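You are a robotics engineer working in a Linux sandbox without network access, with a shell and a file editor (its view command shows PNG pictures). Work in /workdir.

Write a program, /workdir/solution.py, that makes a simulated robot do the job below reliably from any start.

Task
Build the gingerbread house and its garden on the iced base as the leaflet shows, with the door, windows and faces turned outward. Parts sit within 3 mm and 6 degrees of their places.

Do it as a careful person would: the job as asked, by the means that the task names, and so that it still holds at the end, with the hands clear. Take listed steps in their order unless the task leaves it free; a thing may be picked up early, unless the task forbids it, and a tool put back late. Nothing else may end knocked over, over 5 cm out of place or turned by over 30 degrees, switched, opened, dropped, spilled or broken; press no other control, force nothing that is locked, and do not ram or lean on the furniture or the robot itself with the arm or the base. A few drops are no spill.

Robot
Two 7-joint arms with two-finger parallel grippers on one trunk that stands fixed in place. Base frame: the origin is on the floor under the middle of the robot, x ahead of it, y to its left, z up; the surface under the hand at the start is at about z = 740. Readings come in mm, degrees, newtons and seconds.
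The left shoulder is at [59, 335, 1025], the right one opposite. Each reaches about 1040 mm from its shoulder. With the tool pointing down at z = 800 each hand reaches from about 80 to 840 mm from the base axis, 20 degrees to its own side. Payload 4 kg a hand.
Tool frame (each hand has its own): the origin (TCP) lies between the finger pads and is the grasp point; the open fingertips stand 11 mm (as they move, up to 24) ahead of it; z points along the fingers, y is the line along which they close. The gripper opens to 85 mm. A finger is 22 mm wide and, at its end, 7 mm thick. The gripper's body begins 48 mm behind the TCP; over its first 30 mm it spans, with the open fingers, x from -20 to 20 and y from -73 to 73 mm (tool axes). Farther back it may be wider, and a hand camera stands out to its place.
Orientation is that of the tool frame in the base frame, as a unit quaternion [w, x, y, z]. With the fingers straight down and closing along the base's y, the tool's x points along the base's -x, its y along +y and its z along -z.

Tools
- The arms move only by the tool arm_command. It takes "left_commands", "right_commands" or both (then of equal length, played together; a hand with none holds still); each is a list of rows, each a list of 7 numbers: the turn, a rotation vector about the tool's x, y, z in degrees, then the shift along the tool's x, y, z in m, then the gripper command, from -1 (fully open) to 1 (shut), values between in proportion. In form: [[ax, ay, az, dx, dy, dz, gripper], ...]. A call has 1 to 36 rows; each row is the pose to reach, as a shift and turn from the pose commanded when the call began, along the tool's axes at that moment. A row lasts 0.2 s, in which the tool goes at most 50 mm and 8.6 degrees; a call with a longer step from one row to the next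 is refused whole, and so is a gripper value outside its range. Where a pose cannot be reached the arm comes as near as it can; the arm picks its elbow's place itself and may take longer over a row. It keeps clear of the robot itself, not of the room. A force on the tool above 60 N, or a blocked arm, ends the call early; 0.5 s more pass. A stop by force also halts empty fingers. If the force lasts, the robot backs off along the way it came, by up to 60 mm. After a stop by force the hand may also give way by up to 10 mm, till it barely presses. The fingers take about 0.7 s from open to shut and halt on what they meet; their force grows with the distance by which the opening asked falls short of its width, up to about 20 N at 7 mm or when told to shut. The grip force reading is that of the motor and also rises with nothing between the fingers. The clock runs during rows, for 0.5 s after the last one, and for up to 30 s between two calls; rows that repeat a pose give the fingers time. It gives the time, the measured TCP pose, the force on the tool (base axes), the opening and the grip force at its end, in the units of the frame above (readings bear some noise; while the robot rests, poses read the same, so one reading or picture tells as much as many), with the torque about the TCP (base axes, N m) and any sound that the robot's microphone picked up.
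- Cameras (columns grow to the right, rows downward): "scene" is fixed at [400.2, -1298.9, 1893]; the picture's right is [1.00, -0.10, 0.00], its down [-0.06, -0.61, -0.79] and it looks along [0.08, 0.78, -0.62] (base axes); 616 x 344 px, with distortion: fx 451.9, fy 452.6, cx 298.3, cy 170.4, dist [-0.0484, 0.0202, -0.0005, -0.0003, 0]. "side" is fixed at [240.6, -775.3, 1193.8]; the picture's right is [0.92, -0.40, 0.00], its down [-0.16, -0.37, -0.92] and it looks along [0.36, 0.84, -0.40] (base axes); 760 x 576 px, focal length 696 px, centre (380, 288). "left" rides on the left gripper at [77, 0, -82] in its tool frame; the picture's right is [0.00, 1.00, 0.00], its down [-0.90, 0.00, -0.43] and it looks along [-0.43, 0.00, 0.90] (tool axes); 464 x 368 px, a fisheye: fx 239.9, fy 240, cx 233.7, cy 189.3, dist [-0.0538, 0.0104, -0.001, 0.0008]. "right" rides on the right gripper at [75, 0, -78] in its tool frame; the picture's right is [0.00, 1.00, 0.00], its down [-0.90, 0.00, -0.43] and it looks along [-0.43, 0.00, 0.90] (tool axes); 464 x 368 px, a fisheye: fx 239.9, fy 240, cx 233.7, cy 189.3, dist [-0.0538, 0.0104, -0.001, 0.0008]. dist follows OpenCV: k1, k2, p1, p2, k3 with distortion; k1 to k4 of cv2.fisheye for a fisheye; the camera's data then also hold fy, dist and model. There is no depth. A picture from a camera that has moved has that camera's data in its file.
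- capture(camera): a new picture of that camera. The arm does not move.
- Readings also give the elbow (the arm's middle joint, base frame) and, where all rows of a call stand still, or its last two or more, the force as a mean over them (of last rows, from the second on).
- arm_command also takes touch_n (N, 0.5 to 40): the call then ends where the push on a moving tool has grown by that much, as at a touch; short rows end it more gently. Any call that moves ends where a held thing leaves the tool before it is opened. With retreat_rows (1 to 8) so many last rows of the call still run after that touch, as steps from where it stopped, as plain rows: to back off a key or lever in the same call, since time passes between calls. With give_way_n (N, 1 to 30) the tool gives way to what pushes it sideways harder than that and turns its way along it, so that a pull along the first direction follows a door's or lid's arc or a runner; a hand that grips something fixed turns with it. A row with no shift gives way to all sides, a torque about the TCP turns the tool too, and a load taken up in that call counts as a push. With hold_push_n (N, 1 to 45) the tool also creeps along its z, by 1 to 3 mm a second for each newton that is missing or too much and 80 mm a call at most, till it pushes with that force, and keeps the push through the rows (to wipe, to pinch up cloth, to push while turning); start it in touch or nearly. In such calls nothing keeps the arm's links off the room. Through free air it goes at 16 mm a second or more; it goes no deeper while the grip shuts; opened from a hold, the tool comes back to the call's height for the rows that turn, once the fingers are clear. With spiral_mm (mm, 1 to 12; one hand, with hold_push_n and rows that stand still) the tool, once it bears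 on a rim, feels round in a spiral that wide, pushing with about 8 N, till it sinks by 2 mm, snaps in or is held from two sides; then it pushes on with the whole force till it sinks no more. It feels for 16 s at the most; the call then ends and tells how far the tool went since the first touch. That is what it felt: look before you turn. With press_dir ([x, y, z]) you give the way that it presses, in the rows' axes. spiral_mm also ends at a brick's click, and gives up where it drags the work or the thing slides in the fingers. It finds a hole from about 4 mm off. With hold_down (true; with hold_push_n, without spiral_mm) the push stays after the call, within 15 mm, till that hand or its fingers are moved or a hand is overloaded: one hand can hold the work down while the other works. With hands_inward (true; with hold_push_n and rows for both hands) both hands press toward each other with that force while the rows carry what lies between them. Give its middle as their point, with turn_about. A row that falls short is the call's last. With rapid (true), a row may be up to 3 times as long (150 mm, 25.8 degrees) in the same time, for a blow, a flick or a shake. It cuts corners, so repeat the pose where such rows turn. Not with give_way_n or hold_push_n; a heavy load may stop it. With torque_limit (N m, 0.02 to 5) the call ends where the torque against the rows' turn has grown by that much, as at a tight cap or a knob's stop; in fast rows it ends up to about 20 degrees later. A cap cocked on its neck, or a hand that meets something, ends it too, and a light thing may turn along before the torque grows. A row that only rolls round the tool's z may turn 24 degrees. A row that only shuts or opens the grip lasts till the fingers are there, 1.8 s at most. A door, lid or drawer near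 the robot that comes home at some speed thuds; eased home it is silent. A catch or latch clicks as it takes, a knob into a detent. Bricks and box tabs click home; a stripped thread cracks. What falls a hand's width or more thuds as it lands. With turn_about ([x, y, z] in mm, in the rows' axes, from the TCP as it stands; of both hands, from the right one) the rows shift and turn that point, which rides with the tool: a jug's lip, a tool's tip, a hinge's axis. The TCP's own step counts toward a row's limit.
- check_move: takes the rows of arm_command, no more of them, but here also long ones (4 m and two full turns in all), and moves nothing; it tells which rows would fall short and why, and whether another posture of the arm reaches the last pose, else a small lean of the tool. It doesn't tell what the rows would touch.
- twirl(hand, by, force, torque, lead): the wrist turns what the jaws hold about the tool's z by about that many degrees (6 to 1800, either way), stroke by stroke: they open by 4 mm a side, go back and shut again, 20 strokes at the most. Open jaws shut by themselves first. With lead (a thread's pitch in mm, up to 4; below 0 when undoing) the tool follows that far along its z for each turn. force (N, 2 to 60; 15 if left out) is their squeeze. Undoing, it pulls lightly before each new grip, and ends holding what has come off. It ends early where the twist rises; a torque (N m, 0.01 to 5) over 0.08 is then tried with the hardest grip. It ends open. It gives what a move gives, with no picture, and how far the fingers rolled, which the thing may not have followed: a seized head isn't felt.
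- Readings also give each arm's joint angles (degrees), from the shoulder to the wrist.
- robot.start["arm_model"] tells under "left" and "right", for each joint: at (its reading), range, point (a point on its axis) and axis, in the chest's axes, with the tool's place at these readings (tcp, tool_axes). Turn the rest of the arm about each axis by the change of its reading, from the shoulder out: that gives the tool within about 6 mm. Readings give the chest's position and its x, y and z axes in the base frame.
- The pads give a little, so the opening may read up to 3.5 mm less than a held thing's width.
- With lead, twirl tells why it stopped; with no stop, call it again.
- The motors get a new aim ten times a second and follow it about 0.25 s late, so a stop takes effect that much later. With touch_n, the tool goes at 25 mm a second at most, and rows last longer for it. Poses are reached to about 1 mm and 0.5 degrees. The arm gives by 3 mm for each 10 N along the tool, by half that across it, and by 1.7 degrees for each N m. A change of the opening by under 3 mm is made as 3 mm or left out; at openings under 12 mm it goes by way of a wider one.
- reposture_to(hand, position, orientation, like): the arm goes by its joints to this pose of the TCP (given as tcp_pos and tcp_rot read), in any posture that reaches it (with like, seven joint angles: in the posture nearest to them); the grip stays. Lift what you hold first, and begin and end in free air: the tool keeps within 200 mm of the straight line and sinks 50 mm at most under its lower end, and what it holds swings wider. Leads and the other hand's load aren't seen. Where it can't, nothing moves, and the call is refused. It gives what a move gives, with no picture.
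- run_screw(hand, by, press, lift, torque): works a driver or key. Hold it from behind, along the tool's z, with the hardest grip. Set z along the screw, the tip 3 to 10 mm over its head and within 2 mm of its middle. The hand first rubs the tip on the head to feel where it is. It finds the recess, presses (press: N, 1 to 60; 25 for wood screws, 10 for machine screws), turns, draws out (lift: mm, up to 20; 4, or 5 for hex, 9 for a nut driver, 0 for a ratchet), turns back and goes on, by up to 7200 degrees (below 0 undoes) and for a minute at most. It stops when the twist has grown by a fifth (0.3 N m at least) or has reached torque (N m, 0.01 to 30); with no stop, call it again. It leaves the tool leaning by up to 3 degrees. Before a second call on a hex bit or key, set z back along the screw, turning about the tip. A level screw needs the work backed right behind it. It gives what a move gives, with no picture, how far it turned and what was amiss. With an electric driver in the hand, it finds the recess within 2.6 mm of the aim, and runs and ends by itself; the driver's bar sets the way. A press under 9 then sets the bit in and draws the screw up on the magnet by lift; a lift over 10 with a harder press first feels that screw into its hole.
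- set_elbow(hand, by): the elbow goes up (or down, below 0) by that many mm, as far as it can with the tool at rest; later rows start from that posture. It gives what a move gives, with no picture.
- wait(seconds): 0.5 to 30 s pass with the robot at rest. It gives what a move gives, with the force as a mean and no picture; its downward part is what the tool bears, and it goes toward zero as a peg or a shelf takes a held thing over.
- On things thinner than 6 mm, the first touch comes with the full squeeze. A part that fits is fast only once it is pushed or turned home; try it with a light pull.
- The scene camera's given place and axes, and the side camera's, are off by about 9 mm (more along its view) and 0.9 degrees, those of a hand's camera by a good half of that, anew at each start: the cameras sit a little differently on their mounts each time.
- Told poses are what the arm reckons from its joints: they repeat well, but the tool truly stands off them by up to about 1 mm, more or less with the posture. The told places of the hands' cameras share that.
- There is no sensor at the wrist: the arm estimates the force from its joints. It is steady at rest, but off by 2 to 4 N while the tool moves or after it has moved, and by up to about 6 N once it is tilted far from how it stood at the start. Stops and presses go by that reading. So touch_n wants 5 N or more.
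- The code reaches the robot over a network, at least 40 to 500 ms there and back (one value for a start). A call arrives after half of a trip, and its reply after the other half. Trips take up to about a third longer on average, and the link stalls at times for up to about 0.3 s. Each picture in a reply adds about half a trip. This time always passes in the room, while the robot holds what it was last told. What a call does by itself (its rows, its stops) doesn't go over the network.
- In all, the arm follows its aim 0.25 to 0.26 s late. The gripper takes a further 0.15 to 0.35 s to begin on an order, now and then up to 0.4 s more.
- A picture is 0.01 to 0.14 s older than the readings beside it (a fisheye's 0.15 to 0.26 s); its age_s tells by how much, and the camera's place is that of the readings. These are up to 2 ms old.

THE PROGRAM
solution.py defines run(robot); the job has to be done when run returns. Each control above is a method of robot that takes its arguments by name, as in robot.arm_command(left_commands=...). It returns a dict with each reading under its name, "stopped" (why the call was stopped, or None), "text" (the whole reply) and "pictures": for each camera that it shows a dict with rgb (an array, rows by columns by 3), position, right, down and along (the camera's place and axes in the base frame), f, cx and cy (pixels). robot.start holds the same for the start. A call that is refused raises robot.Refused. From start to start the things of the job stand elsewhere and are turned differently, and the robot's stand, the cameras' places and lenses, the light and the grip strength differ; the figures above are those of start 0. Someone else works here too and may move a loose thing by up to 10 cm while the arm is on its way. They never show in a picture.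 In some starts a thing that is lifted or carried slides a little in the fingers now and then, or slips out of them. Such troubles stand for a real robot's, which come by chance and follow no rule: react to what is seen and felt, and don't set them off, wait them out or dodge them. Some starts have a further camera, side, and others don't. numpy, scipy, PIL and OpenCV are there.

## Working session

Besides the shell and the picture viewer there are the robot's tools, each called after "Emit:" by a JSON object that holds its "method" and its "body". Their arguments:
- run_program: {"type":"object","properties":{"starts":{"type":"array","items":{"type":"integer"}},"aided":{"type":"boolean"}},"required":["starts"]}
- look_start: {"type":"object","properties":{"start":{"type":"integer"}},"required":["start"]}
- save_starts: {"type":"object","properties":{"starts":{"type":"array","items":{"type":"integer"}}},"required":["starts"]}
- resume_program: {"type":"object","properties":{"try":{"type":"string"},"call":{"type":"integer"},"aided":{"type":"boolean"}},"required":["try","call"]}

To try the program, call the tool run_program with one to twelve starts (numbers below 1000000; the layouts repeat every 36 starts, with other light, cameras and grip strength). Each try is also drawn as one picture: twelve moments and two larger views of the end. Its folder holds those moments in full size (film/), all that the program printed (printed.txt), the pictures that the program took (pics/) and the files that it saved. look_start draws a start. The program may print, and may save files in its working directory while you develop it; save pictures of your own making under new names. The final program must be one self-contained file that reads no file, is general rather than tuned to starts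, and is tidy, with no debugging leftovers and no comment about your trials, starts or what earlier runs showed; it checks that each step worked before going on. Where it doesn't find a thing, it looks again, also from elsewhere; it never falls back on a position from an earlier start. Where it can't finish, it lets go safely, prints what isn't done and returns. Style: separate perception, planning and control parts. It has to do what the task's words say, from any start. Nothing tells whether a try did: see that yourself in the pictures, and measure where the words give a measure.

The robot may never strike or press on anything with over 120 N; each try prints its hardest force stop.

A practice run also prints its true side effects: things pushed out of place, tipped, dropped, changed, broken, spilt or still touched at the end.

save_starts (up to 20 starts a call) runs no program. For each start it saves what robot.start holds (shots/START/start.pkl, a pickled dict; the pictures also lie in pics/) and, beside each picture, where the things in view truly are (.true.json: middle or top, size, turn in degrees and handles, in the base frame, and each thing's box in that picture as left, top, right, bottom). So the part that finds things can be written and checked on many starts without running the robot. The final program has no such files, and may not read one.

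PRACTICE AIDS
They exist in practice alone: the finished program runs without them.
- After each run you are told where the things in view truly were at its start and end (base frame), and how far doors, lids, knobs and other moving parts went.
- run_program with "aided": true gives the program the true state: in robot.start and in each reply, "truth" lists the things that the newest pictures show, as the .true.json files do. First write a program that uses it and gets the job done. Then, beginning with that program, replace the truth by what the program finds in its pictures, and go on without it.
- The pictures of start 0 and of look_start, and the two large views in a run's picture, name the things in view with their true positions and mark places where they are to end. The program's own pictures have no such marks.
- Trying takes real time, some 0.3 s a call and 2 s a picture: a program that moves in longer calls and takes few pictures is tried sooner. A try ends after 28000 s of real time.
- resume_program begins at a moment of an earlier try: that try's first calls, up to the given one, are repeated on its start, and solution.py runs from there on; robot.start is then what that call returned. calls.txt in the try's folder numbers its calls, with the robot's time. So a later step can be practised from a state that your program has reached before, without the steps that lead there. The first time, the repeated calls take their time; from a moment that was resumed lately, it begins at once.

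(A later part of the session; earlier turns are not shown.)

```bash
cd /workdir && cat src/1_geometry.py src/2_kit.py
```

```text
"""Builds the gingerbread house and its garden on the iced base, as the leaflet shows.

Lengths are in mm, angles in degrees, poses are 4 x 4 matrices. The parts of this file:
geometry, the kit, perception, planning, control and the job itself.
"""
import itertools
import math

import cv2
import numpy as np
from scipy.spatial.transform import Rotation

# =====================================================================================
# Geometry
# =====================================================================================

UP = np.array([0.0, 0.0, 1.0])
inverse = np.linalg.inv
norm = np.linalg.norm


def unit(v):
    v = np.asarray(v, float)
    return v / np.maximum(norm(v, axis=-1, keepdims=True), 1e-9)


def dot(a, b):
    return (a * b).sum(-1)


def make_pose(rotation, position):
    pose = np.eye(4)
    pose[:3, :3], pose[:3, 3] = rotation, position
    return pose


def frame(x=0.0, y=0.0, z=0.0, rx=0.0, ry=0.0, rz=0.0):
    """A pose from turns about the fixed x, y and z axes, followed by a shift."""
    (cx, sx), (cy, sy), (cz, sz) = ((math.cos(math.radians(a)), math.sin(math.radians(a))) for a in (rx, ry, rz))
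    return np.array([[cz * cy, cz * sy * sx - sz * cx, cz * sy * cx + sz * sx, x],
                     [sz * cy, sz * sy * sx + cz * cx, sz * sy * cx - cz * sx, y],
                     [-sy, cy * sx, cy * cx, z], [0.0, 0.0, 0.0, 1.0]])


def from_step(step):
    """A pose from six numbers: a shift and a rotation vector."""
    return make_pose(Rotation.from_rotvec(step[3:], degrees=True).as_matrix(), step[:3])


def to_step(pose):
    return np.r_[pose[:3, 3], Rotation.from_matrix(pose[:3, :3]).as_rotvec(degrees=True)]


def apply(pose, points):
    return np.asarray(points, float) @ pose[:3, :3].T + pose[:3, 3]


def shifted(pose, shift):
    return make_pose(pose[:3, :3], pose[:3, 3] + shift)


def turned(pose, rotation_vector, point):
    """The pose after a turn about an axis through a point, both in the outer frame."""
    turn = Rotation.from_rotvec(rotation_vector, degrees=True).as_matrix()
    return make_pose(turn, point - turn @ point) @ pose


def gap(a, b):
    """The distance and the angle between two poses."""
    step = to_step(inverse(a) @ b)
    return norm(step[:3]), norm(step[3:])


def even_steps(poses, shift, turn):
    """Poses along a path, its first left out, each at most a shift and a turn from the one before."""
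    steps = [to_step(inverse(a) @ b) for a, b in zip(poses, poses[1:])]
    done = np.cumsum([0] + [max(norm(step[:3]) / shift, norm(step[3:]) / turn, 1e-6) for step in steps])
    stations = np.interp(np.linspace(0, done[-1], math.ceil(done[-1]) + 1)[1:-1], done, range(len(done)))
    return [poses[int(s)] @ from_step(steps[int(s)] * (s % 1)) for s in stations] + poses[-1:]


def heading(pose):
    return math.degrees(math.atan2(pose[1, 0], pose[0, 0]))


def slant(pose):
    return math.degrees(math.acos(min(1.0, pose[2, 2])))


def direction(angle):
    return np.array([math.cos(math.radians(angle)), math.sin(math.radians(angle)), 0.0])


def along_line(point, line):
    """The pose at a point whose x runs along a line and whose y is level."""
    y = unit(np.cross(UP, line))
    return make_pose(np.c_[unit(line), y, np.cross(unit(line), y)], point)


def smooth(share):
    share = min(max(share, 0.0), 1.0)
    return share * share * (3 - 2 * share)


def arc(x, y, radius, start, stop, count):
    return [(x, y) + radius * direction(a)[:2] for a in np.linspace(start, stop, count)]


def circle(x, y, radius, count=16):
    return arc(x, y, radius, 0, 360, count + 1)[:-1]


def rectangle(x, y, width, depth):
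    return [(x + i * width / 2, y + j * depth / 2) for i, j in ((-1, -1), (1, -1), (1, 1), (-1, 1))]


def mirrored(half):
    """A whole outline from its right half, which runs from the bottom to the top."""
    return list(half) + [(-x, y) for x, y in reversed(half) if abs(x) > 1e-6]


def spread(length, spacing):
    """Evenly spaced fractions of a length, clear of both ends."""
    count = max(1, round(length / spacing))
    return (np.arange(count) + 0.5) / count


# Colour classes, as bits
BROWN, TAN, GREY, WHITE, RED, GREEN, DARK = (1 << k for k in range(7))
PALE = GREY | WHITE
ANY = BROWN | TAN | PALE | RED | GREEN

# Kinds of feature: the outline against the background, an edge on a face, a thin line on a face
OUTLINE, EDGE, LINE = range(3)


class Features:
    """Points on a model where a picture shows a change of colour.

    Each has five vectors (point, tangent, outward direction, the normals of the two faces that
    meet there) and three numbers (kind, colours inside, colours outside).
    """

    def __init__(self, vectors=(), codes=()):
        self.vectors = np.array(vectors, float).reshape(-1, 5, 3)
        self.codes = np.array(codes, int).reshape(-1, 3)

    def __add__(self, other):
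        return Features(np.r_[self.vectors, other.vectors], np.r_[self.codes, other.codes])

    def __getitem__(self, chosen):
        return Features(self.vectors[chosen], self.codes[chosen])

    def __len__(self):
        return len(self.codes)

    def moved(self, pose):
        vectors = self.vectors @ pose[:3, :3].T
        vectors[:, 0] += pose[:3, 3]
        return Features(vectors, self.codes)


def marks(points, height, kind, inside, outside, closed=False, spacing=4.0):
    """Features along a line on a face that looks along z; its inside lies on the left."""
    points = [np.array([x, y, height]) for x, y in points]
    vectors = []
    for a, b in zip(points, points[1:] + points[:1] * closed):
        tangent = unit(b - a)
        vectors += [(a + (b - a) * f, tangent, np.cross(tangent, UP), UP, UP) for f in spread(norm(b - a), spacing)]
    return Features(vectors, [(kind, inside, outside)] * len(vectors))


class Prism:
    """A counter-clockwise polygon drawn out along its z, set into a model by a pose."""

    def __init__(self, outline, low, high, colour, place=np.eye(4)):
        self.corners = np.array(outline, float)
        self.sides = np.roll(self.corners, -1, axis=0) - self.corners
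        self.low, self.high, self.colour, self.place = low, high, colour, place
        self.bounds = np.array([np.r_[self.corners.min(0), low], np.r_[self.corners.max(0), high]])

    def features(self, spacing, outside, caps=True):
        vectors = []
        tangents = unit(np.c_[self.sides, np.zeros(len(self.sides))])
        normals = np.cross(tangents, UP)
        for k, (corner, side) in enumerate(zip(self.corners, self.sides)):
            for z, cap in ((self.low, -UP), (self.high, UP)) * caps:
                vectors += [(np.r_[corner + side * f, z], tangents[k], normals[k] + cap, normals[k], cap)
                            for f in spread(norm(side), spacing)]
            if np.cross(tangents[k - 1], tangents[k])[2] > 0.01:
                length = self.high - self.low
                vectors += [(np.r_[corner, self.low + length * f], UP, normals[k - 1] + normals[k],
                             normals[k - 1], normals[k]) for f in spread(length, min(spacing, length / 3))]
        return Features(vectors, [(OUTLINE, self.colour, outside)] * len(vectors)).moved(self.place)

    def cloud(self):
        """Points on the surface, for collision checks."""
        contour = self.corners.astype(np.float32)
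        flat = [c + s * f for c, s in zip(self.corners, self.sides) for f in np.r_[0, spread(norm(s), 10)]]
        flat = [p for k, p in enumerate(flat) if k == 0 or norm(p - flat[k - 1]) > 1]
        grid = itertools.product(*(np.arange(a + 7, b, 14.0) for a, b in self.bounds.T[:2]))
        flat += [p for p in grid if cv2.pointPolygonTest(contour, p, False) > 0]
        heights = np.linspace(self.low, self.high, 2 + int((self.high - self.low) / 19))
        return apply(self.place, [(x, y, z) for x, y in flat for z in heights])

    def entry(self, pose, origin, rays):
        """How many ray lengths from the origin each ray enters the prism (infinite for a miss)."""
        back = inverse(pose @ self.place)
        start, rays = apply(back, origin), rays @ back[:3, :3].T + 1e-9
        limits = (self.bounds[:, None] - start) / rays
        first, last = limits.min(0), limits.max(0)
        near = (first.max(1) < last.min(1)) & (last.min(1) > 0)
        result = np.full(len(rays), np.inf)
        if near.any():
            ray, first, last = rays[near, None], first[near, 2:], last[near, 2:]
            to = self.corners - start[:2]
            cross = ray[..., 0] * self.sides[:, 1] - ray[..., 1] * self.sides[:, 0] + 1e-15
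            at = (to[:, 0] * self.sides[:, 1] - to[:, 1] * self.sides[:, 0]) / cross
            along = (to[:, 0] * ray[..., 1] - to[:, 1] * ray[..., 0]) / cross
            crossed = (along >= 0) & (along < 1) & (at > first)
            through_side = np.where(crossed & (at < last), at, np.inf).min(1)
            result[near] = np.where(crossed.sum(1) % 2 == 1, first[:, 0], through_side)
        return result


class Model:
    """The shape and the look of one kind of thing."""

    def __init__(self, solids, features):
        self.solids, self.features = solids, features
        self.cloud = np.vstack([solid.cloud() for solid in solids])
        self.bounds = np.array([self.cloud.min(0), self.cloud.max(0)])
        self.middle = self.bounds.mean(0)


class Thing:
    """A thing in the room. It moves with its parent: a rack, the base or a hand."""

    def __init__(self, name, model, local, parent=None):
        self.name, self.model, self.local, self.parent = name, model, local, parent

    @property
    def pose(self):
        return self.local if self.parent is None else self.parent.pose @ self.local

    def put(self, pose, parent):
        self.parent = parent
        self.local = pose if parent is None else inverse(parent.pose) @ pose

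    def correct(self, change):
        self.put(change @ self.pose, self.parent)


# =====================================================================================
# The kit and the gripper
# =====================================================================================

TABLE_Z = 740.0
BASE_SIZE, RACK_SIZE, ROOF_SIZE = (300.0, 220.0, 16.0), (200.0, 190.0, 18.0), (104.0, 160.0, 7.0)
STICK_LENGTH, STICK_RADIUS = 150.0, 5.0
TAB_DEPTH = 12.0
APEX, PITCH = 121.6, 40.0
STANDING = frame(rx=90)     # a standing cookie: x across, z up, its iced face toward -y


def tab(half):
    return [(half - 1.5, -TAB_DEPTH), (half, 1.5 - TAB_DEPTH), (half, 0)]


def on_slope(down, out):
    c, s = direction(PITCH)[:2]
    return down * c + out * s, APEX - down * s + out * c


def cookie(half_outline, icing=Features(), colour=BROWN):
    plate = Prism(mirrored(half_outline), -3.5, 3.5, colour, STANDING)
    return Model([plate], plate.features(3.0, ANY & ~colour & ~RED) + icing.moved(STANDING))


def piping(lines, height):
    return sum((marks(line, height, LINE, PALE, BROWN) for line in lines), Features())


def slab(size, colour):
    """A board with rounded corners and its origin in the middle of its top."""
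    x, y, radius = size[0] / 2 - 5, size[1] / 2 - 5, 5
    return Prism(mirrored(arc(x, -y, radius, -90, 0, 3) + arc(x, y, radius, 0, 90, 3)), -size[2], 0, colour)


def rod(start, end, radius, colour):
    axis = unit(np.subtract(end, start))
    side = unit(np.cross([0.3, 1.0, 0.1], axis))
    place = make_pose(np.c_[side, np.cross(axis, side), axis], start)
    return Prism(circle(0, 0, radius, 12), 0, norm(np.subtract(end, start)), colour, place)


def make_base():
    slots = [(HOUSE_X, y, 63.4) for y in GABLE_Y] + [(x, y, 31.2) for x, y in GARDEN_SLOTS.values()]
    outlines = [rectangle(x, y, length, 10.3) for x, y, length in slots]
    outlines += [circle(x, CANE_Y, 5.55, 12) for x in CANE_X]
    cake, icing = slab(BASE_SIZE, BROWN), Prism(rectangle(0, 0, BASE_SIZE[0] - 12, BASE_SIZE[1] - 12), -1, 0.05, WHITE)
    rim = cake.features(7.0, PALE)
    return Model([cake, icing], sum((marks(o, 0, EDGE, BROWN, PALE, True, 3.5) for o in outlines),
                                    rim[rim.vectors[:, 0, 2] < -1]))


def make_rack():
    board = slab(RACK_SIZE, TAN)
    return Model([board], board.features(7.0, PALE))


def make_roof():
    """Origin under the knob; x runs from the ridge to the eave and y along the ridge."""
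    plate = Prism(rectangle(0, 0, *ROOF_SIZE[:2]), 0, 7, BROWN)
    knob = Prism(circle(0, 0, 9.6), 7, 24, RED)
    rows = {-46: range(-7, 8, 2), -26: (-2, 0, 2), -6: (-7, -5, -3, 3, 5, 7), 16.5: range(-6, 7, 2), 38: range(-7, 8, 2)}
    scallops = [arc(x, 9.5 * k, 9.5, -60, 60, 4) for x, places in rows.items() for k in places]
    holes = [marks(rectangle(-21, y, 20.2, 9.2), 7, EDGE, PALE, BROWN, True) for y in (-50, 50)]
    features = plate.features(6.0, PALE | TAN) + knob.features(6.0, BROWN, False) + piping(scallops, 7.6)
    return Model([plate, knob], sum(holes, features))


def make_cane():
    """Origin where the stem enters its hole; the hook points along x."""
    path = [(0, -TAB_DEPTH)] + arc(11, 50, 11, 180, 0, 5) + [(22, 44.5)]
    rods = [rod((a[0], 0, a[1]), (b[0], 0, b[1]), 4.0, RED) for a, b in zip(path, path[1:])]
    return Model(rods, sum((r.features(2.0, ANY & ~RED, False) for r in rods), Features()))


def make_stick():
    """Origin in its middle; it lies along x."""
    body = rod((-STICK_LENGTH / 2, 0, 0), (STICK_LENGTH / 2, 0, 0), STICK_RADIUS, RED)
    return Model([body], body.features(4.0, PALE | BROWN | TAN))


# Where the parts go, in the frame of the base, whose garden lies toward -y
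HOUSE_X, GABLE_Y = -28.6, (-15.0, 85.0)
CANE_X, CANE_Y = (-56.6, -12.6), -80.0
GARDEN_SLOTS = {"gingerbread man": (41.4, -72.0), "snowman": (106.4, -35.0), "forked tree": (106.4, 50.0),
                "left fence": (-106.6, -92.0), "right fence": (109.4, -92.0)}

GABLE_OUTLINE = (tab(30) + [(66, 0), (66, 66.2), (55.7, 74.8), (54.35, 72), (54.35, 36), (45.65, 36), (45.65, 72),
                            (44.2, 76), (44.2, 84.5)]
                 + [on_slope(*p) for p in ((40, 0), (40, 9), (38, 12), (24, 12), (22, 9), (22, 0), (0, 0))])
TREE_SIDE = [(33, 0), (33, 13), (17.5, 35), (26, 35), (13.5, 57), (20.5, 57)]
WINDOW_BARS = [line for s in (-1, 1) for k in (-1, 0, 1)
               for line in ([(21 * s + 12 * k, 22), (21 * s + 12 * k, 46)], [(11 * s, 34 + 14 * k), (31 * s, 34 + 14 * k)])]
FENCE_BARS = [[(x, 4), (x, 26)] for x in (-25.5, -8.5, 8.5, 25.5)] + [[(-29, z), (29, z)] for z in (9.5, 19.5)]

BASE = make_base()
RACK = make_rack()
ROOF = make_roof()
CANE = make_cane()
STICK = make_stick()
DOOR_GABLE = cookie(GABLE_OUTLINE, marks([(15, 7)] + arc(0, 35.5, 15, 0, 180, 9) + [(-15, 7)], 4, EDGE, RED, ANY & ~RED))
WINDOW_GABLE = cookie(GABLE_OUTLINE)
WALL = cookie([(43.7, 0), (45.65, 3), (45.65, 38), (54.35, 38), (54.35, 3), (56.3, 0), (68, 0), (68, 74)],
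              piping(WINDOW_BARS, 4))
FENCE = cookie(tab(14) + [(34, 0), (34, 25.5), (25.5, 35), (17, 25.5), (8.5, 35), (0, 25.5)], piping(FENCE_BARS, 4))
MAN = cookie(tab(14) + [(17.3, 6), (16, 11), (10.7, 19.5), (10.7, 34)] + arc(19, 40, 6, -90, 90, 5)
             + arc(0, 57, 12, -66, 90, 7))
SNOWMAN = cookie(tab(14) + arc(0, 17, 20, -45, 66, 7) + arc(0, 46, 13, -45, 90, 6),
                 marks(arc(0, 17, 18.3, -45, 225, 16), 3.8, EDGE, PALE, BROWN | TAN))
FORKED_TREE = cookie(tab(14) + TREE_SIDE + [(10.5, 76), (5.8, 76), (4.35, 73), (4.35, 40)], colour=BROWN | GREEN)
POINTED_TREE = cookie([(0, 42), (4.35, 42), (4.35, 3), (5.8, 0)] + TREE_SIDE + [(0, 96)], colour=BROWN | GREEN)

# What stands in each rack: name, model and pose in the rack's frame, whose front lies toward -y
RACK_CONTENTS = {
    "wall rack": [("window gable", WINDOW_GABLE, frame(-12.5, 72)), ("door gable", DOOR_GABLE, frame(-12.5, 24)),
                  ("rear wall", WALL, frame(-12.5, -24, -TAB_DEPTH)), ("front wall", WALL, frame(-12.5, -72, -TAB_DEPTH))],
    "garden rack": [("forked tree", FORKED_TREE, frame(-52, 65)), ("pointed tree", POINTED_TREE, frame(52, 65, -TAB_DEPTH)),
                    ("gingerbread man", MAN, frame(-70, 0)), ("snowman", SNOWMAN, frame(4, 0)),
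                    ("first fence", FENCE, frame(-52, -65)), ("second fence", FENCE, frame(52, -65)),
                    ("front cane", CANE, frame(72.4, -20, ry=4)), ("rear cane", CANE, frame(72.4, 20, ry=4))]}


def fingertip(opening):
    """How far the fingertips stand ahead of the TCP."""
    return math.sqrt(57.0 ** 2 - (opening / 2 - 5) ** 2) - 32.6


def finger_boxes(opening):
    """Boxes (lowest and highest corner, in the tool frame) around the fingers and their links."""
    h, t = opening / 2, fingertip(opening)
    finger = [(11, h, h + 7.5, t - 38, t), (11, h, h + 14, t - 43, t - 6), (14, h, min(h + 33, 74), t - 54, t - 42),
              (17, min(h, 15), min(h + 46, 74), t - 70, t - 54)]
    boxes = [((-x, a, z0), (x, b, z1)) for x, y0, y1, z0, z1 in finger for a, b in ((y0, y1), (-y1, -y0))]
    span = 66 + opening / 10
    return np.array(boxes + [((-20, -span, -88), (20, span, -46))])


def hand_boxes(opening):
    """The fingers, the gripper's body, the cameras and the wrist."""
    rest = [((-57, -45, -190), (39, 45, -78)), ((39, -18, -125), (101, 18, -79)),
            ((39, -48, -190), (86, 48, -120)), ((-48, -48, -360), (48, 48, -190))]
    return np.r_[finger_boxes(opening), rest]
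```

```bash
cd /workdir && cat src/3_perception.py
```

```text
# =====================================================================================
# Perception
# =====================================================================================

WORK_AREA = ((200.0, 960.0), (-660.0, 660.0))


def classify(rgb, table_colour):
    """The colour class of every pixel, judged against the colour of the table."""
    level = np.log((rgb + 3) / (table_colour + 3))
    warm, yellow, light = level[..., 0] - level[..., 1], level[..., 1] - level[..., 2], level[..., 1]
    rules = [((warm < -0.18) & (yellow > 0.1), GREEN),
             ((warm > 0.13) & (yellow < 0.4 * warm) & (level[..., 0] > -1.0), RED),
             ((warm > 0.37) | ((warm > 0.27) & (light < -0.9)), BROWN),
             (light < -0.85, DARK),
             ((warm > 0.13) & (yellow > 0.2), TAN),
             (light > 0.22, WHITE)]
    return np.select(*zip(*rules), GREY).astype(np.uint8)


class Calibration:
    """How one arm's joints and its camera stand off from what the robot tells."""

    SIGMA = np.r_[[5.0] * 3, [0.6] * 3, [0.1] * 7]

    def __init__(self, arm_model, chest):
        self.model, self.chest = arm_model, chest
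        self.values = np.zeros(13)
        self.table_colour = None

    def joint_axes(self, angles):
        """A point on each joint's axis and its direction, in the base frame."""
        pose, points, axes = self.chest, [], []
        for point, axis, at, angle in zip(self.model["point"], self.model["axis"], self.model["at"], angles):
            points.append(apply(pose, point))
            axes.append(pose[:3, :3] @ unit(axis))
            pose = turned(pose, axes[-1] * (angle - at), points[-1])
        return np.array(points), np.array(axes)

    def bend(self, joints):
        """The motion that takes a told pose of the hand to the true one."""
        points, axes = joints
        turns = self.values[6:, None] * axes
        return from_step(np.r_[np.cross(points, np.radians(turns)).sum(0), turns.sum(0)])


class View:
    """One picture of a hand's camera, with the fingers that stand in it."""

    def __init__(self, picture, calibration, angles, tool, opening):
        self.calibration, self.joints = calibration, calibration.joint_axes(angles)
        axes = Rotation.from_matrix(np.array([picture[k] for k in ("right", "down", "along")]).T)
        self.told = make_pose(axes.as_matrix(), picture["position"])
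        self.focal = np.array([picture["f"], picture.get("fy", picture["f"])])
        self.centre = np.array([picture["cx"], picture["cy"]])
        self.distortion = np.array(picture["dist"][:4], float)
        self.rgb = np.asarray(picture["rgb"], np.float32)
        self.fingers = [(Prism(rectangle(*(a + b)[:2] / 2, *(b - a)[:2]), a[2], b[2], DARK), tool)
                        for a, b in finger_boxes(opening)]
        self.update()
        if calibration.table_colour is None:
            calibration.table_colour = self.table_colour()
        self.labels = classify(cv2.GaussianBlur(self.rgb, (3, 3), 0.6), calibration.table_colour)

    def update(self):
        """Takes up the arm's newest calibration."""
        self.pose = self.calibration.bend(self.joints) @ self.told @ from_step(self.calibration.values[:6])
        self.eye = self.pose[:3, 3]

    def project(self, points):
        local = (points - self.eye) @ self.pose[:3, :3]
        radius = np.hypot(local[..., 0], local[..., 1]) + 1e-9
        angle = np.arctan2(radius, local[..., 2])
        bent = angle * np.polyval(np.r_[self.distortion[::-1], 1], angle ** 2)
        return local[..., :2] * (bent / radius)[..., None] * self.focal + self.centre

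    def rays(self, pixels):
        flat = (pixels - self.centre) / self.focal
        bent = angle = norm(flat, axis=-1, keepdims=True) + 1e-9
        for _ in range(6):
            angle = bent / np.polyval(np.r_[self.distortion[::-1], 1], angle ** 2)
        return np.concatenate([flat / bent * np.sin(angle), np.cos(angle)], -1) @ self.pose[:3, :3].T

    def at_height(self, pixels, z):
        rays = self.rays(pixels)
        return self.eye + rays * ((z - self.eye[2]) / rays[..., 2])[..., None]

    def shows(self, pixels, margin=5):
        size = np.array(self.rgb.shape[1::-1])
        inside = (pixels > margin).all(-1) & (pixels < size - 1 - margin).all(-1)
        return inside & (norm(pixels - self.centre, axis=-1) < self.focal[0] * 0.98 - margin)

    def sample(self, image, pixels, mode=cv2.INTER_NEAREST):
        pixels = np.clip(pixels, -1e3, 1e4).astype(np.float32)
        return cv2.remap(image, pixels[..., 0], pixels[..., 1], mode)

    def labels_at(self, points):
        """The colour class in which a grid of points appears; 0 outside the picture."""
        pixels = self.project(points)
        return self.sample(self.labels, pixels) * self.shows(pixels)

    def table_colour(self):
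        pixels = self.project(plan_grid(((280, 700), (-450, 450)), 8, TABLE_Z))
        colours = self.sample(self.rgb, pixels)[self.shows(pixels)]
        colours = colours[(np.ptp(colours, axis=1) < 0.2 * colours.max(1)) & (colours.min(1) > 70)]
        return np.median(colours[colours[:, 1] <= np.percentile(colours[:, 1], 70)], axis=0)

    def first_hits(self, things, rays):
        """Where each ray first meets one of the things or a finger, and the colour there (0 for a miss)."""
        solids = [(solid, thing.pose) for thing in things for solid in thing.model.solids] + self.fingers
        entries = np.array([solid.entry(pose, self.eye, rays) for solid, pose in solids])
        colours = np.array([solid.colour for solid, _ in solids])
        return entries.min(0), colours[entries.argmin(0)] * np.isfinite(entries.min(0))

    def visible(self, features, things):
        """Those of the features that this picture should show clearly."""
        point, tangent, _, first, second = features.vectors.transpose(1, 0, 2)
        sight = unit(self.eye - point)
        facing = np.where(features.codes[:, 0] == OUTLINE, dot(first, sight) * dot(second, sight) < 0, dot(first, sight) > 0.3)
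        keep = facing & (np.abs(dot(tangent, sight)) < 0.97) & self.shows(self.project(point))
        features, sight = features[keep], sight[keep]
        point, tangent, outward, first, _ = features.vectors.transpose(1, 0, 2)
        outline = features.codes[:, 0] == OUTLINE
        across = unit(np.cross(tangent, sight))
        across *= np.sign(dot(across, outward))[:, None]
        features.vectors[outline, 2] = across[outline]
        pixel_size = norm(self.eye - point, axis=1, keepdims=True) / self.focal[0]
        probes = point + np.where(outline[:, None], 2.5 * pixel_size * across, 0.5 * first)
        entry, behind = self.first_hits(things, probes - self.eye)
        return features[(entry > 0.998) & ~(outline & (behind > 0) & (behind & ~features.codes[:, 2] > 0))]

    def match(self, features, radius):
        """Looks across each feature for its change of colour.

        Gives which were found, how many pixels off, and how that offset grows with a shift and a
        turn (about the origin of the base frame) of the feature.
        """
        point, tangent, outward = features.vectors.transpose(1, 0, 2)[:3]
        pixel = self.project(point)
        slopes = np.stack([self.project(point + 0.1 * axis) - pixel for axis in np.eye(3)], -1) / 0.1
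        normal = unit(np.einsum("nij,nj->ni", slopes, tangent))[:, ::-1] * [1, -1]
        normal *= np.sign(dot(normal, np.einsum("nij,nj->ni", slopes, outward)))[:, None]
        gradient = np.einsum("ni,nij->nj", normal, slopes)
        offsets = np.arange(-radius - 5, radius + 5.1, 0.5)
        line = pixel[:, None] + normal[:, None] * offsets[:, None]
        colours, labels = self.sample(self.rgb, line, cv2.INTER_LINEAR), self.sample(self.labels, line)
        near = np.exp(-(offsets[10:-10] / radius) ** 2)
        found, offset = find_edges(colours, labels, features.codes, near)
        lines = features.codes[:, 0] == LINE
        found[lines], offset[lines] = find_lines(colours[lines], labels[lines], features.codes[lines], near)
        return found, offset / 2 + offsets[0], np.c_[gradient, np.radians(np.cross(point, gradient))]


def window(profiles, shift):
    """The searched part of profiles that have ten spare samples at each end, moved by some samples."""
    return profiles[:, 10 + shift:profiles.shape[1] - 10 + shift]


def around(profiles, best, reach):
    return profiles[np.arange(len(best))[:, None], best[:, None] + np.arange(-reach, reach + 1)]


def find_edges(colours, labels, codes, weight):
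    """In each profile, the step from the inside colours to the outside colours, to a fraction of a sample."""
    inside, outside = labels & codes[:, 1:2] > 0, labels & codes[:, 2:3] > 0
    fits = (sum(window(inside, -k) * 1 for k in range(2, 7)) >= 2) & (sum(window(outside, k) * 1 for k in range(2, 7)) >= 3)
    strength = fits * norm(window(colours, 2) - window(colours, -2), axis=2) * weight
    best = strength.argmax(1) + 10
    part = around(colours, best, 5)
    start, step = part[:, :2].mean(1), part[:, -2:].mean(1) - part[:, :2].mean(1)
    share = np.clip(dot(part - start[:, None], step[:, None]) / (dot(step, step)[:, None] + 1), 0, 1)
    return (strength.max(1) > 4) & (norm(step, axis=1) > 15), best + 5.5 - share.sum(1)


def find_lines(colours, labels, codes, weight):
    """In each profile, the middle of a light line on the outside colours."""
    blue, outside = colours[..., 2], labels & codes[:, 2:3] > 0
    fits = np.all([sum(window(outside, s * k) * 1 for k in range(5, 11)) >= 2 for s in (-1, 1)], axis=0)
    strength = fits * (window(blue, 0) - np.maximum(window(blue, -8), window(blue, 8))) * weight
    best = strength.argmax(1) + 10
    part = around(blue, best, 8)
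    part = np.maximum(part - (part.max(1) + part.min(1))[:, None] / 2, 0) + 1e-6
    return strength.max(1) > 10, best + part @ np.arange(-8, 9) / part.sum(1)


def plan_grid(area, spacing, z):
    x, y = np.meshgrid(*(np.arange(a, b, spacing) for a, b in area), indexing="ij")
    return np.stack([x, y, np.full(x.shape, z)], -1).astype(float)


def twist_map(pose):
    """Turns a step in the axes of a pose into a shift and a turn about the base frame's origin."""
    rotation, result = pose[:3, :3], np.zeros((6, 6))
    result[:3, :3] = result[3:, 3:] = rotation
    result[:3, 3:] = np.radians(np.cross(pose[:3, 3], rotation.T).T)
    return result


def solve_robustly(rows, offsets, sigma, so_far, scale):
    """The step that best explains the offsets, outliers aside, for unknowns with a known spread."""
    rows, known = rows * sigma, so_far / np.maximum(sigma, 1e-9)
    step, weight = np.zeros(len(sigma)), np.ones(len(offsets))
    for width in (4 * scale, 2 * scale, scale, scale):
        weight = 1.5 / (1 + ((offsets - rows @ step) / width) ** 2)
        step = np.linalg.solve((rows.T * weight) @ rows + np.eye(len(sigma)), (rows.T * weight) @ offsets - known)
    return step * sigma


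class Fit:
    """The motion that brings a model onto a picture, and the share of its features that then agree."""

    def __init__(self, change=np.eye(4), step=np.zeros(6), hits=0, count=0):
        self.change, self.step, self.hits, self.count = change, step, hits, count
        self.score = hits / max(count, 20)


class Scene:
    """What is known of the things on the table."""

    def __init__(self):
        self.things = {}

    def __getitem__(self, name):
        return self.things[name]

    def __iter__(self):
        return iter(self.things.values())

    def add(self, thing):
        self.things[thing.name] = thing
        return thing

    def family(self, thing):
        return [thing] + [other for other in self if other.parent is thing]

    def cloud(self, without=()):
        return np.vstack([np.zeros((0, 3))] + [apply(t.pose, t.model.cloud) for t in self if t not in without])

    def fit(self, views, thing, sigma, radii, about=None, start=np.eye(4), members=None):
        """Fits a thing with all that stands on it, without changing it.

        sigma is the expected error along and about the axes of the pose 'about'; radii are the
        search widths in pixels; start is a motion to try first.
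        """
        local, sigma = thing.local, np.array(sigma, float)
        about = start @ (thing.pose if about is None else about)
        members = members or self.family(thing)
        things = list(dict.fromkeys(list(self) + members))
        total, change, seen = np.zeros(6), start, None
        for k, radius in enumerate(list(radii) + [2]):
            if seen is None or k == len(radii) - 1:
                thing.correct(change)
                features = sum((t.model.features.moved(t.pose) for t in members), Features())
                seen = [(view, view.visible(features, things).moved(inverse(change))) for view in views]
                seen = [(view, chosen) for view, chosen in seen if len(chosen)]
                thing.local = local
                if not seen:
                    return Fit()
            found, offsets, rows = map(np.concatenate, zip(*(v.match(f.moved(change), radius) for v, f in seen)))
            if k == len(radii):
                return Fit(change, total, int((found & (np.abs(offsets) < 1.2)).sum()), len(found))
            total += solve_robustly(rows[found] @ twist_map(about), offsets[found], sigma, total, max(0.6, radius / 5))
            change = about @ from_step(total) @ inverse(about) @ start


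def calibrate(views, scene, level):
    """Finds the errors of the arms and their cameras, and the base's pose, from pictures of its slots."""
    base = scene["base"]
    owners = list(dict.fromkeys(view.calibration for view in views))
    sigma = np.concatenate([[20.0, 20.0, 0.5 if level else 20.0] + [0.05 if level else 5.0] * 2 + [5.0]]
                           + [Calibration.SIGMA] * len(owners))
    origin = frame(*base.pose[:2, 3], TABLE_Z + BASE_SIZE[2], rz=heading(base.pose)) if level else base.pose
    slots, total = BASE.features[BASE.features.codes[:, 0] == EDGE], np.zeros(6)
    # Each picture is matched on its own first, so that large errors cannot mislead the common fit.
    guides = [scene.fit([view], base, (8, 8, 8, 1, 1, 2), (12, 6, 3)).change @ base.pose for view in views]
    for radius in (3, 3, 2, 2):
        base.put(origin @ from_step(total), None)
        all_rows, all_offsets, counts = [], [], []
        for view, guide in zip(views, guides or [base.pose] * len(views)):
            seen = view.visible(slots.moved(guide), list(scene)[1:])
            found, offsets, rows = view.match(seen, radius) if len(seen) else (np.zeros(0, bool), np.zeros(0), np.zeros((0, 6)))
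            rows, offsets = rows[found], offsets[found]
            offsets = offsets + rows @ to_step(guide @ inverse(base.pose))
            points, axes = view.joints
            column = 6 + 13 * owners.index(view.calibration)
            full = np.zeros((len(rows), len(sigma)))
            full[:, :6] = rows @ twist_map(origin)
            full[:, column:column + 6] = -rows @ twist_map(view.pose)
            full[:, column + 6:column + 13] = -rows @ np.c_[np.radians(np.cross(points, axes)), axes].T
            all_rows.append(full), all_offsets.append(offsets), counts.append(len(seen))
        so_far = np.concatenate([total] + [owner.values for owner in owners])
        step = solve_robustly(np.vstack(all_rows), np.concatenate(all_offsets), sigma, so_far, 5.0 if guides else 0.6)
        total, guides = total + step[:6], None
        for k, owner in enumerate(owners):
            owner.values = owner.values + step[6 + 13 * k:19 + 13 * k]
        for view in views:
            view.update()
    base.put(origin @ from_step(total), None)
    return [float((np.abs(offsets) < 0.8).sum()) / max(count, 20) for offsets, count in zip(all_offsets, counts)]


def find_rectangles(view, size, z, wanted, unwanted):
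    """Poses of the likeliest level rectangles of a colour, each known but for a half turn."""
    spacing = 4.0
    grid = plan_grid(WORK_AREA, spacing, z)
    labels = view.labels_at(grid)
    evidence = (labels & wanted > 0).astype(np.float32) - (labels & unwanted > 0)
    half = int(math.hypot(*size[:2]) / 2 / spacing) + 6
    x, y = np.mgrid[-half:half + 1, -half:half + 1] * spacing
    angles, scores = np.arange(0, 180, 5), []
    for angle in angles:
        c, s = direction(angle)[:2]
        beyond = np.maximum(np.abs(c * x + s * y) - size[0] / 2, np.abs(c * y - s * x) - size[1] / 2)
        inside, ring = beyond < 0, (beyond >= 0) & (beyond < 18)
        kernel = (inside / inside.sum() - 0.6 * ring / ring.sum()).astype(np.float32)
        scores.append(cv2.filter2D(evidence, -1, kernel, borderType=cv2.BORDER_CONSTANT))
    best, turn, poses = np.max(scores, axis=0), np.argmax(scores, axis=0), []
    while len(poses) < 4 and best.max() > 0.45:
        cell = np.unravel_index(best.argmax(), best.shape)
        poses.append(frame(*grid[cell], rz=angles[turn[cell]]))
        best[norm(grid - grid[cell], axis=2) < min(size[:2]) * 0.9] = 0
    return poses


def locate(scene, views, thing):
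    """Searches the pictures for the base, a rack or a roof, and moves it there. Tells whether it was found."""
    size, wanted, unwanted, turns, rise = {BASE: (BASE_SIZE, WHITE, GREY | TAN, 2, 0), RACK: (RACK_SIZE, TAN, PALE, 4, 0),
                                           ROOF: (ROOF_SIZE, BROWN | RED, GREY, 2, 7)}[thing.model]
    others = scene.cloud(without=scene.family(thing))
    sigma = (15, 15, 6, 3, 3, 5) if thing.model is BASE else (15, 15, 4, 0.7, 0.7, 5)
    fits = []
    for view in views:
        for pose in find_rectangles(view, size, TABLE_Z + size[2], wanted, unwanted):
            if (norm(others - pose[:3, 3], axis=1) > 30).all():
                starts = (pose @ frame(z=-rise, rz=360 / turns * k) @ inverse(thing.pose) for k in range(turns))
                fits += [scene.fit([view], thing, sigma, (10, 5, 3, 2), start=start) for start in starts]
    best = max(fits, key=lambda fit: fit.hits / (fit.count + 100), default=Fit())
    if best.hits >= 50 and best.score > 0.5:
        thing.correct(best.change)
        return True
    return False


def red_streaks(scene, view):
    """For each straight red streak that no known thing explains: the pixels at its two ends."""
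    red = cv2.morphologyEx(np.uint8(view.labels == RED), cv2.MORPH_CLOSE, np.ones((3, 3)))
    count, blobs = cv2.connectedComponents(red)
    things = [thing for thing in scene if thing.model not in (BASE, STICK)]
    for k in range(1, count):
        pixels = np.argwhere(blobs == k)[:, ::-1].astype(float)
        pixels = pixels[view.shows(pixels) & (view.rays(pixels)[:, 2] < -0.4)]
        if len(pixels) >= 20 and np.isfinite(view.first_hits(things, view.rays(pixels))[0]).mean() < 0.4:
            points = view.at_height(pixels, TABLE_Z + 10)
            middle = points.mean(0)
            axes = np.linalg.svd(points - middle, full_matrices=False)[2]
            along, across = axes[:2] @ (points - middle).T
            if across.std() < 4.5 and np.ptp(along) > 18:
                yield view.project(middle + np.outer([along.min() + 1, along.max() - 1], axes[0]))


def resting_heights(base, ends):
    """The heights of a stick's ends as it lies on the table, on the base or against its edge."""
    shares = np.linspace(0, 1, 51)
    points = apply(inverse(base.pose), ends[0] + np.outer(shares, ends[1] - ends[0]))
    over = shares[(np.abs(points[:, :2]) < np.array(BASE_SIZE[:2]) / 2 - 3).all(1)]
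    if len(over) == 0 or over.min() <= 0.5 <= over.max():
        rise = np.full(2, len(over) > 0)
    else:
        rise = np.array([0, 1 / over.min()] if over.min() > 0.5 else [1 / (1 - over.max()), 0])
    return TABLE_Z + STICK_RADIUS + BASE_SIZE[2] * rise


def find_stick(scene, views):
    """The pose of the stick where a picture shows all of it, or None."""
    found = []
    for view in views:
        for pixels in red_streaks(scene, view):
            ends = view.at_height(pixels, TABLE_Z + 13)
            for _ in range(2):
                ends = view.at_height(pixels, resting_heights(scene["base"], ends))
            error = abs(norm(ends[1] - ends[0]) - STICK_LENGTH)
            if error < 22 and all(low < c < high for c, (low, high) in zip(ends.mean(0), WORK_AREA)):
                found.append((error + norm(view.eye - ends.mean(0)) / 30, along_line(ends.mean(0), ends[1] - ends[0])))
    return min(found, key=lambda entry: entry[0], default=(0, None))[1]
```

```bash
cd /workdir && cat src/4_planning.py
```

```text
# =====================================================================================
# Planning
# =====================================================================================

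SHOULDERS = {"left": np.array([59.0, 335.0, 1025.0]), "right": np.array([59.0, -335.0, 1025.0])}
UPPER_ARM, FOREARM, WRIST = 421.0, 314.5, 309.5
MAX_REACH, MAX_TWIST = 726.0, 155.0
FINGERS_DOWN = frame(ry=180)
HOVER = 8.0     # how far a held part stays from everything while it is lined up


class Trouble(Exception):
    """A step did not work or cannot be done."""


def forearm(side, point, axis):
    """The forearm's direction and the wrist's distance from the shoulder, for a TCP and a tool axis."""
    reach = point - WRIST * axis - SHOULDERS[side]
    line, distance = unit(reach), np.clip(norm(reach, axis=-1, keepdims=True), 200.0, 733.0)
    along = (UPPER_ARM ** 2 - FOREARM ** 2 + distance ** 2) / (2 * distance)
    across = unit(np.cross(UP, line))
    elbow = unit(np.cross(line, across) + across * (0.3 if side == "left" else -0.3))
    return unit(line * (distance - along) - elbow * np.sqrt(UPPER_ARM ** 2 - along ** 2)), norm(reach, axis=-1)


def tool_pose(side, point, axis, twist_angle):
    """The pose with this TCP and tool axis in which the last joint stands at about this angle."""
    y = unit(np.cross(axis, forearm(side, point, axis)[0]))
    return make_pose(np.c_[np.cross(y, axis), y, axis], point) @ frame(rz=twist_angle)


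def posture(side, poses):
    """For tool poses: the wrist's distance from the shoulder, its bend and its twist."""
    x, y, axis, point = np.moveaxis(poses[..., :3, :], -1, 0)
    arm, distance = forearm(side, point, axis)
    bend = np.arccos(np.clip(dot(arm, axis), -1, 1))
    return distance, np.degrees(bend), np.degrees(np.arctan2(-dot(arm, y), dot(arm, x)))


def twist(side, poses):
    return posture(side, poses)[2]


def strain(side, poses):
    """How near the arm is to its limits in tool poses; over 1 is out of reach."""
    distance, bend, turn = posture(side, poses)
    return np.max(np.abs([(distance - 540) / (MAX_REACH - 540), (bend - 62) / 50, turn / MAX_TWIST]), axis=0)


def within_reach(side, pose, pivot, limit=MAX_REACH):
    """The pose, leaned about a point toward the shoulder as far as the arm's length needs."""
    for _ in range(8):
        wrist = pose[:3, 3] - WRIST * pose[:3, 2]
        excess = norm(wrist - SHOULDERS[side]) - limit
        if excess < 0.1:
            break
        axis = np.cross(unit(wrist - SHOULDERS[side]), wrist - pivot)
        pose = turned(pose, unit(axis) * min(math.degrees(excess / norm(axis)), 10.0), pivot)
    return pose


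def gaze(side, target, distance, twist_angle, tilt=(0.0, 0.0, 0.0)):
    """A tool pose that points down at a target from a distance, so that its camera has it in clear view."""
    axis = unit(0.15 * unit(target - SHOULDERS[side]) - UP + tilt)
    leaned = within_reach(side, tool_pose(side, target - axis * distance, axis, 0.0), target, 700.0)
    return tool_pose(side, leaned[:3, 3], leaned[:3, 2], twist_angle)


def clearance(boxes, pose, cloud):
    """The distance of boxes, given in the frame of a pose, from the table and from a cloud of points."""
    free = (np.minimum(boxes[:, 0] * pose[2, :3], boxes[:, 1] * pose[2, :3]).sum(1) + pose[2, 3]).min() - TABLE_Z
    free, points = min(free, 20.0), pose[:3, :3].T @ (cloud - pose[:3, 3]).T
    points = points[:, ((points > boxes.min((0, 1))[:, None] - 20) & (points < boxes.max((0, 1))[:, None] + 20)).all(0)]
    beyond = np.maximum(np.maximum(boxes[:, 0, :, None] - points, points - boxes[:, 1, :, None]), 0)
    return min(free, math.sqrt((beyond ** 2).sum(1).min(initial=np.inf)))


def route(side, start, start_twist, end, opening, load, cloud):
    """Poses from start to end on the lowest arch that keeps the hand and its load clear."""
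    boxes, end_twist = hand_boxes(opening), twist(side, end)
    pivot = np.array([0.0, 0.0, fingertip(opening)]) if load is None else load.local[:3, 3]

    def pose_at(share, top):
        progress = share if top is None else smooth((share - 0.12) / 0.76)
        axis, point = (start + (end - start) * progress)[:3, 2:].T
        if top is not None:
            point[2] += (top - point[2]) * smooth(min(share, 1 - share) / 0.3)
        pose = tool_pose(side, point, unit(axis), start_twist + (end_twist - start_twist) * progress)
        return within_reach(side, pose, apply(pose, pivot), MAX_REACH + 3)

    def room(pose):
        free = clearance(boxes, pose, cloud)
        return free if load is None else min(free, clearance(load.model.bounds[None], pose @ load.local, cloud))

    ends = [(pose[:3, 3], room(pose)) for pose in (start, end)]
    best = (-np.inf, None)
    for lift in (None, 0, 30, 60, 100, 150):
        top = None if lift is None else max(start[2, 3], end[2, 3]) + lift
        poses = [pose_at(share, top) for share in np.linspace(0, 1, 61)[1:]]
        wanted = [min([18.0] + [0.7 * free - 0.5 + 0.2 * norm(pose[:3, 3] - at) for at, free in ends]) for pose in poses]
        spare = min(room(pose) - need for pose, need in zip(poses, wanted))
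        best = max(best, (spare, poses), key=lambda entry: entry[0])
        if spare >= 0:
            break
    if best[0] < -9:
        raise Trouble("no clear way for the %s hand" % side)
    return best[1]


class Hold:
    """A way to hold a thing: the tool's pose in the thing's frame and the openings that go with it."""

    def __init__(self, anchor, depth, width, squeezed, play, cost):
        self.tool = anchor @ FINGERS_DOWN @ frame(z=depth - fingertip(width))
        self.width, self.squeezed, self.cost = width, squeezed, cost
        self.wide, self.loose = width + 2 * play, width + play


def cookie_holds(*anchors):
    """By the faces, with the hand tilted in the cookie's plane. Gingerbread breaks in a harder grip."""
    return [Hold(frame(x, 0, z, ry=tilt) @ frame(rz=flip), 12, 7, 6.4, 8, abs(tilt) / 35 + abs(x) / 40)
            for x, z in anchors for tilt in (0, -12, 12, -24, 24, -35, 35) for flip in (0, 180)]


def branch_holds():
    """By the branches on one side, which leaves room for the forked tree."""
    return [Hold(frame(rz=turn) @ frame(7 + direction(tilt) @ (11, 12, 0), 0, 60 - tilt / 4, ry=tilt) @ frame(rz=flip),
                 12, 7, 6.4, 8, tilt / 35) for turn in (0, 180) for tilt in (0, 12, 24, 35) for flip in (0, 180)]


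def knob_holds():
    """By the knob, with the lowest corner of the fingers just clear of the roof."""
    return [Hold(frame(z=8 + np.abs(direction(tilt)) @ (12, 11, 0), ry=tilt, rz=turn), 12, 20, 17.5, 8, abs(tilt) / 40)
            for turn in range(0, 360, 30) for tilt in (0, -14, 14, -27, 27, -40, 40)]


def cane_holds():
    """Across the hook, which keeps the hand slim toward the house."""
    return [Hold(frame(11, shift, 57 - abs(tilt) / 9, rx=tilt) @ frame(rz=turn), 12, 30, 27.5, 6,
                 abs(tilt) / 35 + abs(shift) / 12)
            for shift in (0, -6, 6) for tilt in (0, -12, 12, -24, 24, -35, 35) for turn in (-90, 90)]


def stick_holds(along=0.0):
    """From above, with the lowest corner of the fingers just under the stick's axis."""
    return [Hold(frame(along + 7 * np.sign(tilt), 0, 11 * abs(direction(tilt)[1]) - 3.6, ry=tilt) @ frame(rz=flip),
                 0, 10, 0, 8, abs(tilt) / 20) for tilt in (0, -12, 12, -24, 24) for flip in (0, 180)]


HOLDS = {DOOR_GABLE: cookie_holds((0, 103)), WINDOW_GABLE: cookie_holds((0, 103)), WALL: cookie_holds((0, 62)),
         FENCE: cookie_holds((0, 24), (-12, 24), (12, 24), (-24, 24), (24, 24)), MAN: cookie_holds((0, 57)),
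         SNOWMAN: cookie_holds((0, 47)), FORKED_TREE: cookie_holds((0, 58)), POINTED_TREE: branch_holds(),
         ROOF: knob_holds(), CANE: cane_holds(), STICK: stick_holds()}


class Place:
    """Where a part belongs: its equally good poses, and its way there along its own z.

    It is clear of all at 'depth' above its seat, and is let go at 'release' from it.
    """

    def __init__(self, name, model, poses, depth=TAB_DEPTH, release=np.eye(4)):
        self.name, self.model, self.poses, self.depth, self.release = name, model, poses, depth, release


def leaflet_steps():
    """The places on the base in the order of the leaflet; those in one list take parts that are alike."""
    house = frame(HOUSE_X, np.mean(GABLE_Y))
    slot = {name: frame(*centre) for name, centre in GARDEN_SLOTS.items()}
    x, z = on_slope(ROOF_SIZE[0] / 2 + 0.5, 0)
    ridge = house @ frame(z=APEX + STICK_RADIUS / direction(90 - PITCH)[0])
    sides = (("right", 0), ("left", 180))
    return [[Place("door gable", DOOR_GABLE, [frame(HOUSE_X, GABLE_Y[0])])],
            [Place("window gable", WINDOW_GABLE, [frame(HOUSE_X, GABLE_Y[1], rz=180)])],
            [Place(name + " wall", WALL, [house @ frame(rz=turn) @ frame(50, rz=90)], 80) for name, turn in sides],
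            [Place(name + " roof", ROOF, [house @ frame(rz=turn) @ frame(x, 0, z, ry=PITCH)], 14) for name, turn in sides],
            [Place("gingerbread man", MAN, [slot["gingerbread man"]])],
            [Place("snowman", SNOWMAN, [slot["snowman"]])],
            [Place("forked tree", FORKED_TREE, [slot["forked tree"]])],
            [Place("peppermint stick", STICK, [ridge @ frame(rz=turn) for turn in (-90, 90)], 10, frame(z=1.2))],
            [Place(name + " fence", FENCE, [slot[name + " fence"]]) for name, _ in sides],
            [Place(name + " cane", CANE, [frame(x, CANE_Y, rz=turn)], release=frame(z=2.5, ry=-2.5))
             for (name, turn), x in zip(sides, CANE_X[::-1])],
            [Place("pointed tree", POINTED_TREE, [slot["forked tree"] @ frame(rz=turn) for turn in (-90, 90)], 76)]]


def strain_cost(side, tools, limit=1.0):
    """The cost of reaching each of some groups of tool poses; infinite beyond the limit."""
    worst = strain(side, tools).max(-1)
    return np.where(worst > limit, np.inf, 6 * np.maximum(worst - 0.6, 0) ** 2)


def crowding_cost(tools, opening, cloud):
    free = min(clearance(hand_boxes(opening), tool, cloud) for tool in tools)
    return max(10 - free, 0) / 5 if free > 0.5 else np.inf


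class Pick:
    """The cheapest way for one hand to take a part in one hold. A cookie may be leaned in its slot for reach."""

    def __init__(self, side, part, hold, cloud):
        self.side, self.part, self.hold, self.cost = side, part, hold, np.inf
        leans = np.array([0] if part.model in (ROOF, STICK) else [0, -3, 3, -6, 6])
        tools = np.array([[self.tool(lean, rise) for rise in (0, TAB_DEPTH + 3)] for lean in leans])
        costs = hold.cost + 0.25 * np.abs(leans) + strain_cost(side, tools)
        for k in np.argsort(costs):
            if costs[k] < self.cost and (cost := costs[k] + crowding_cost(tools[k], hold.wide, cloud)) < self.cost:
                self.cost, self.lean, self.twist = cost, leans[k], twist(side, tools[k, 0])

    def tool(self, lean, rise=0.0):
        return self.part.pose @ frame(rx=lean) @ frame(z=rise) @ self.hold.tool


class Plan:
    """A pick, and the pose of a place to which it brings the part."""

    def __init__(self, pick, place, goal):
        self.pick, self.place, self.goal = pick, place, goal
        self.tools = np.array([goal @ place.release @ frame(z=z) @ pick.hold.tool for z in (0, place.depth + HOVER)])
        self.cost = pick.cost


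def plans_for(scene, part, places, origin):
    """For each place, whose poses are given in the frame 'origin': the plans that touch nothing."""
    cloud = scene.cloud(without=[part])
    around_part = cloud[norm(cloud - part.pose[:3, 3], axis=1) < 300]
    picks = [Pick(side, part, hold, around_part) for side in SHOULDERS for hold in HOLDS[part.model]]
    plans = {}
    for place in places:
        around_place = cloud[norm(cloud - (origin @ place.poses[0])[:3, 3], axis=1) < 300]
        plans[part, place] = [Plan(pick, place, goal) for pick in picks if pick.cost < np.inf for goal in place.poses]
        for plan in plans[part, place]:
            plan.cost += crowding_cost(origin @ plan.tools, plan.pick.hold.loose, around_place)
    return plans


def cheapest(plans, origin, limit):
    """The cost of the best of some plans, with the reach at the place, and that plan. 99 stands for none."""
    best = (99.0, None)
    for side in SHOULDERS:
        own = [plan for plan in plans if plan.pick.side == side and plan.cost < np.inf]
        if own:
            tools = origin @ np.array([plan.tools for plan in own])
            turning = np.abs(twist(side, tools[:, 0]) - [plan.pick.twist for plan in own]) / 400
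            costs = strain_cost(side, tools, limit) + turning + [plan.cost for plan in own]
            best = min(best, (costs.min(), own[costs.argmin()]), key=lambda entry: entry[0])
    return best


def pair_up(plans, origin, limit=1.0):
    """Pairs like parts with their places at the least cost. Gives the costs and plans, cheapest first."""
    parts, places = (list(dict.fromkeys(keys)) for keys in zip(*plans))
    best = {pair: cheapest(options, origin, limit) for pair, options in plans.items()}
    pairings = [[best[pair] for pair in zip(order, places)] for order in itertools.permutations(parts)]
    return sorted(min(pairings, key=lambda pairing: sum(cost for cost, _ in pairing)), key=lambda entry: entry[0])


def step_plans(scene, parts, places, origin):
    return {pair: plans for part in parts for pair, plans in plans_for(scene, part, places, origin).items()}
```

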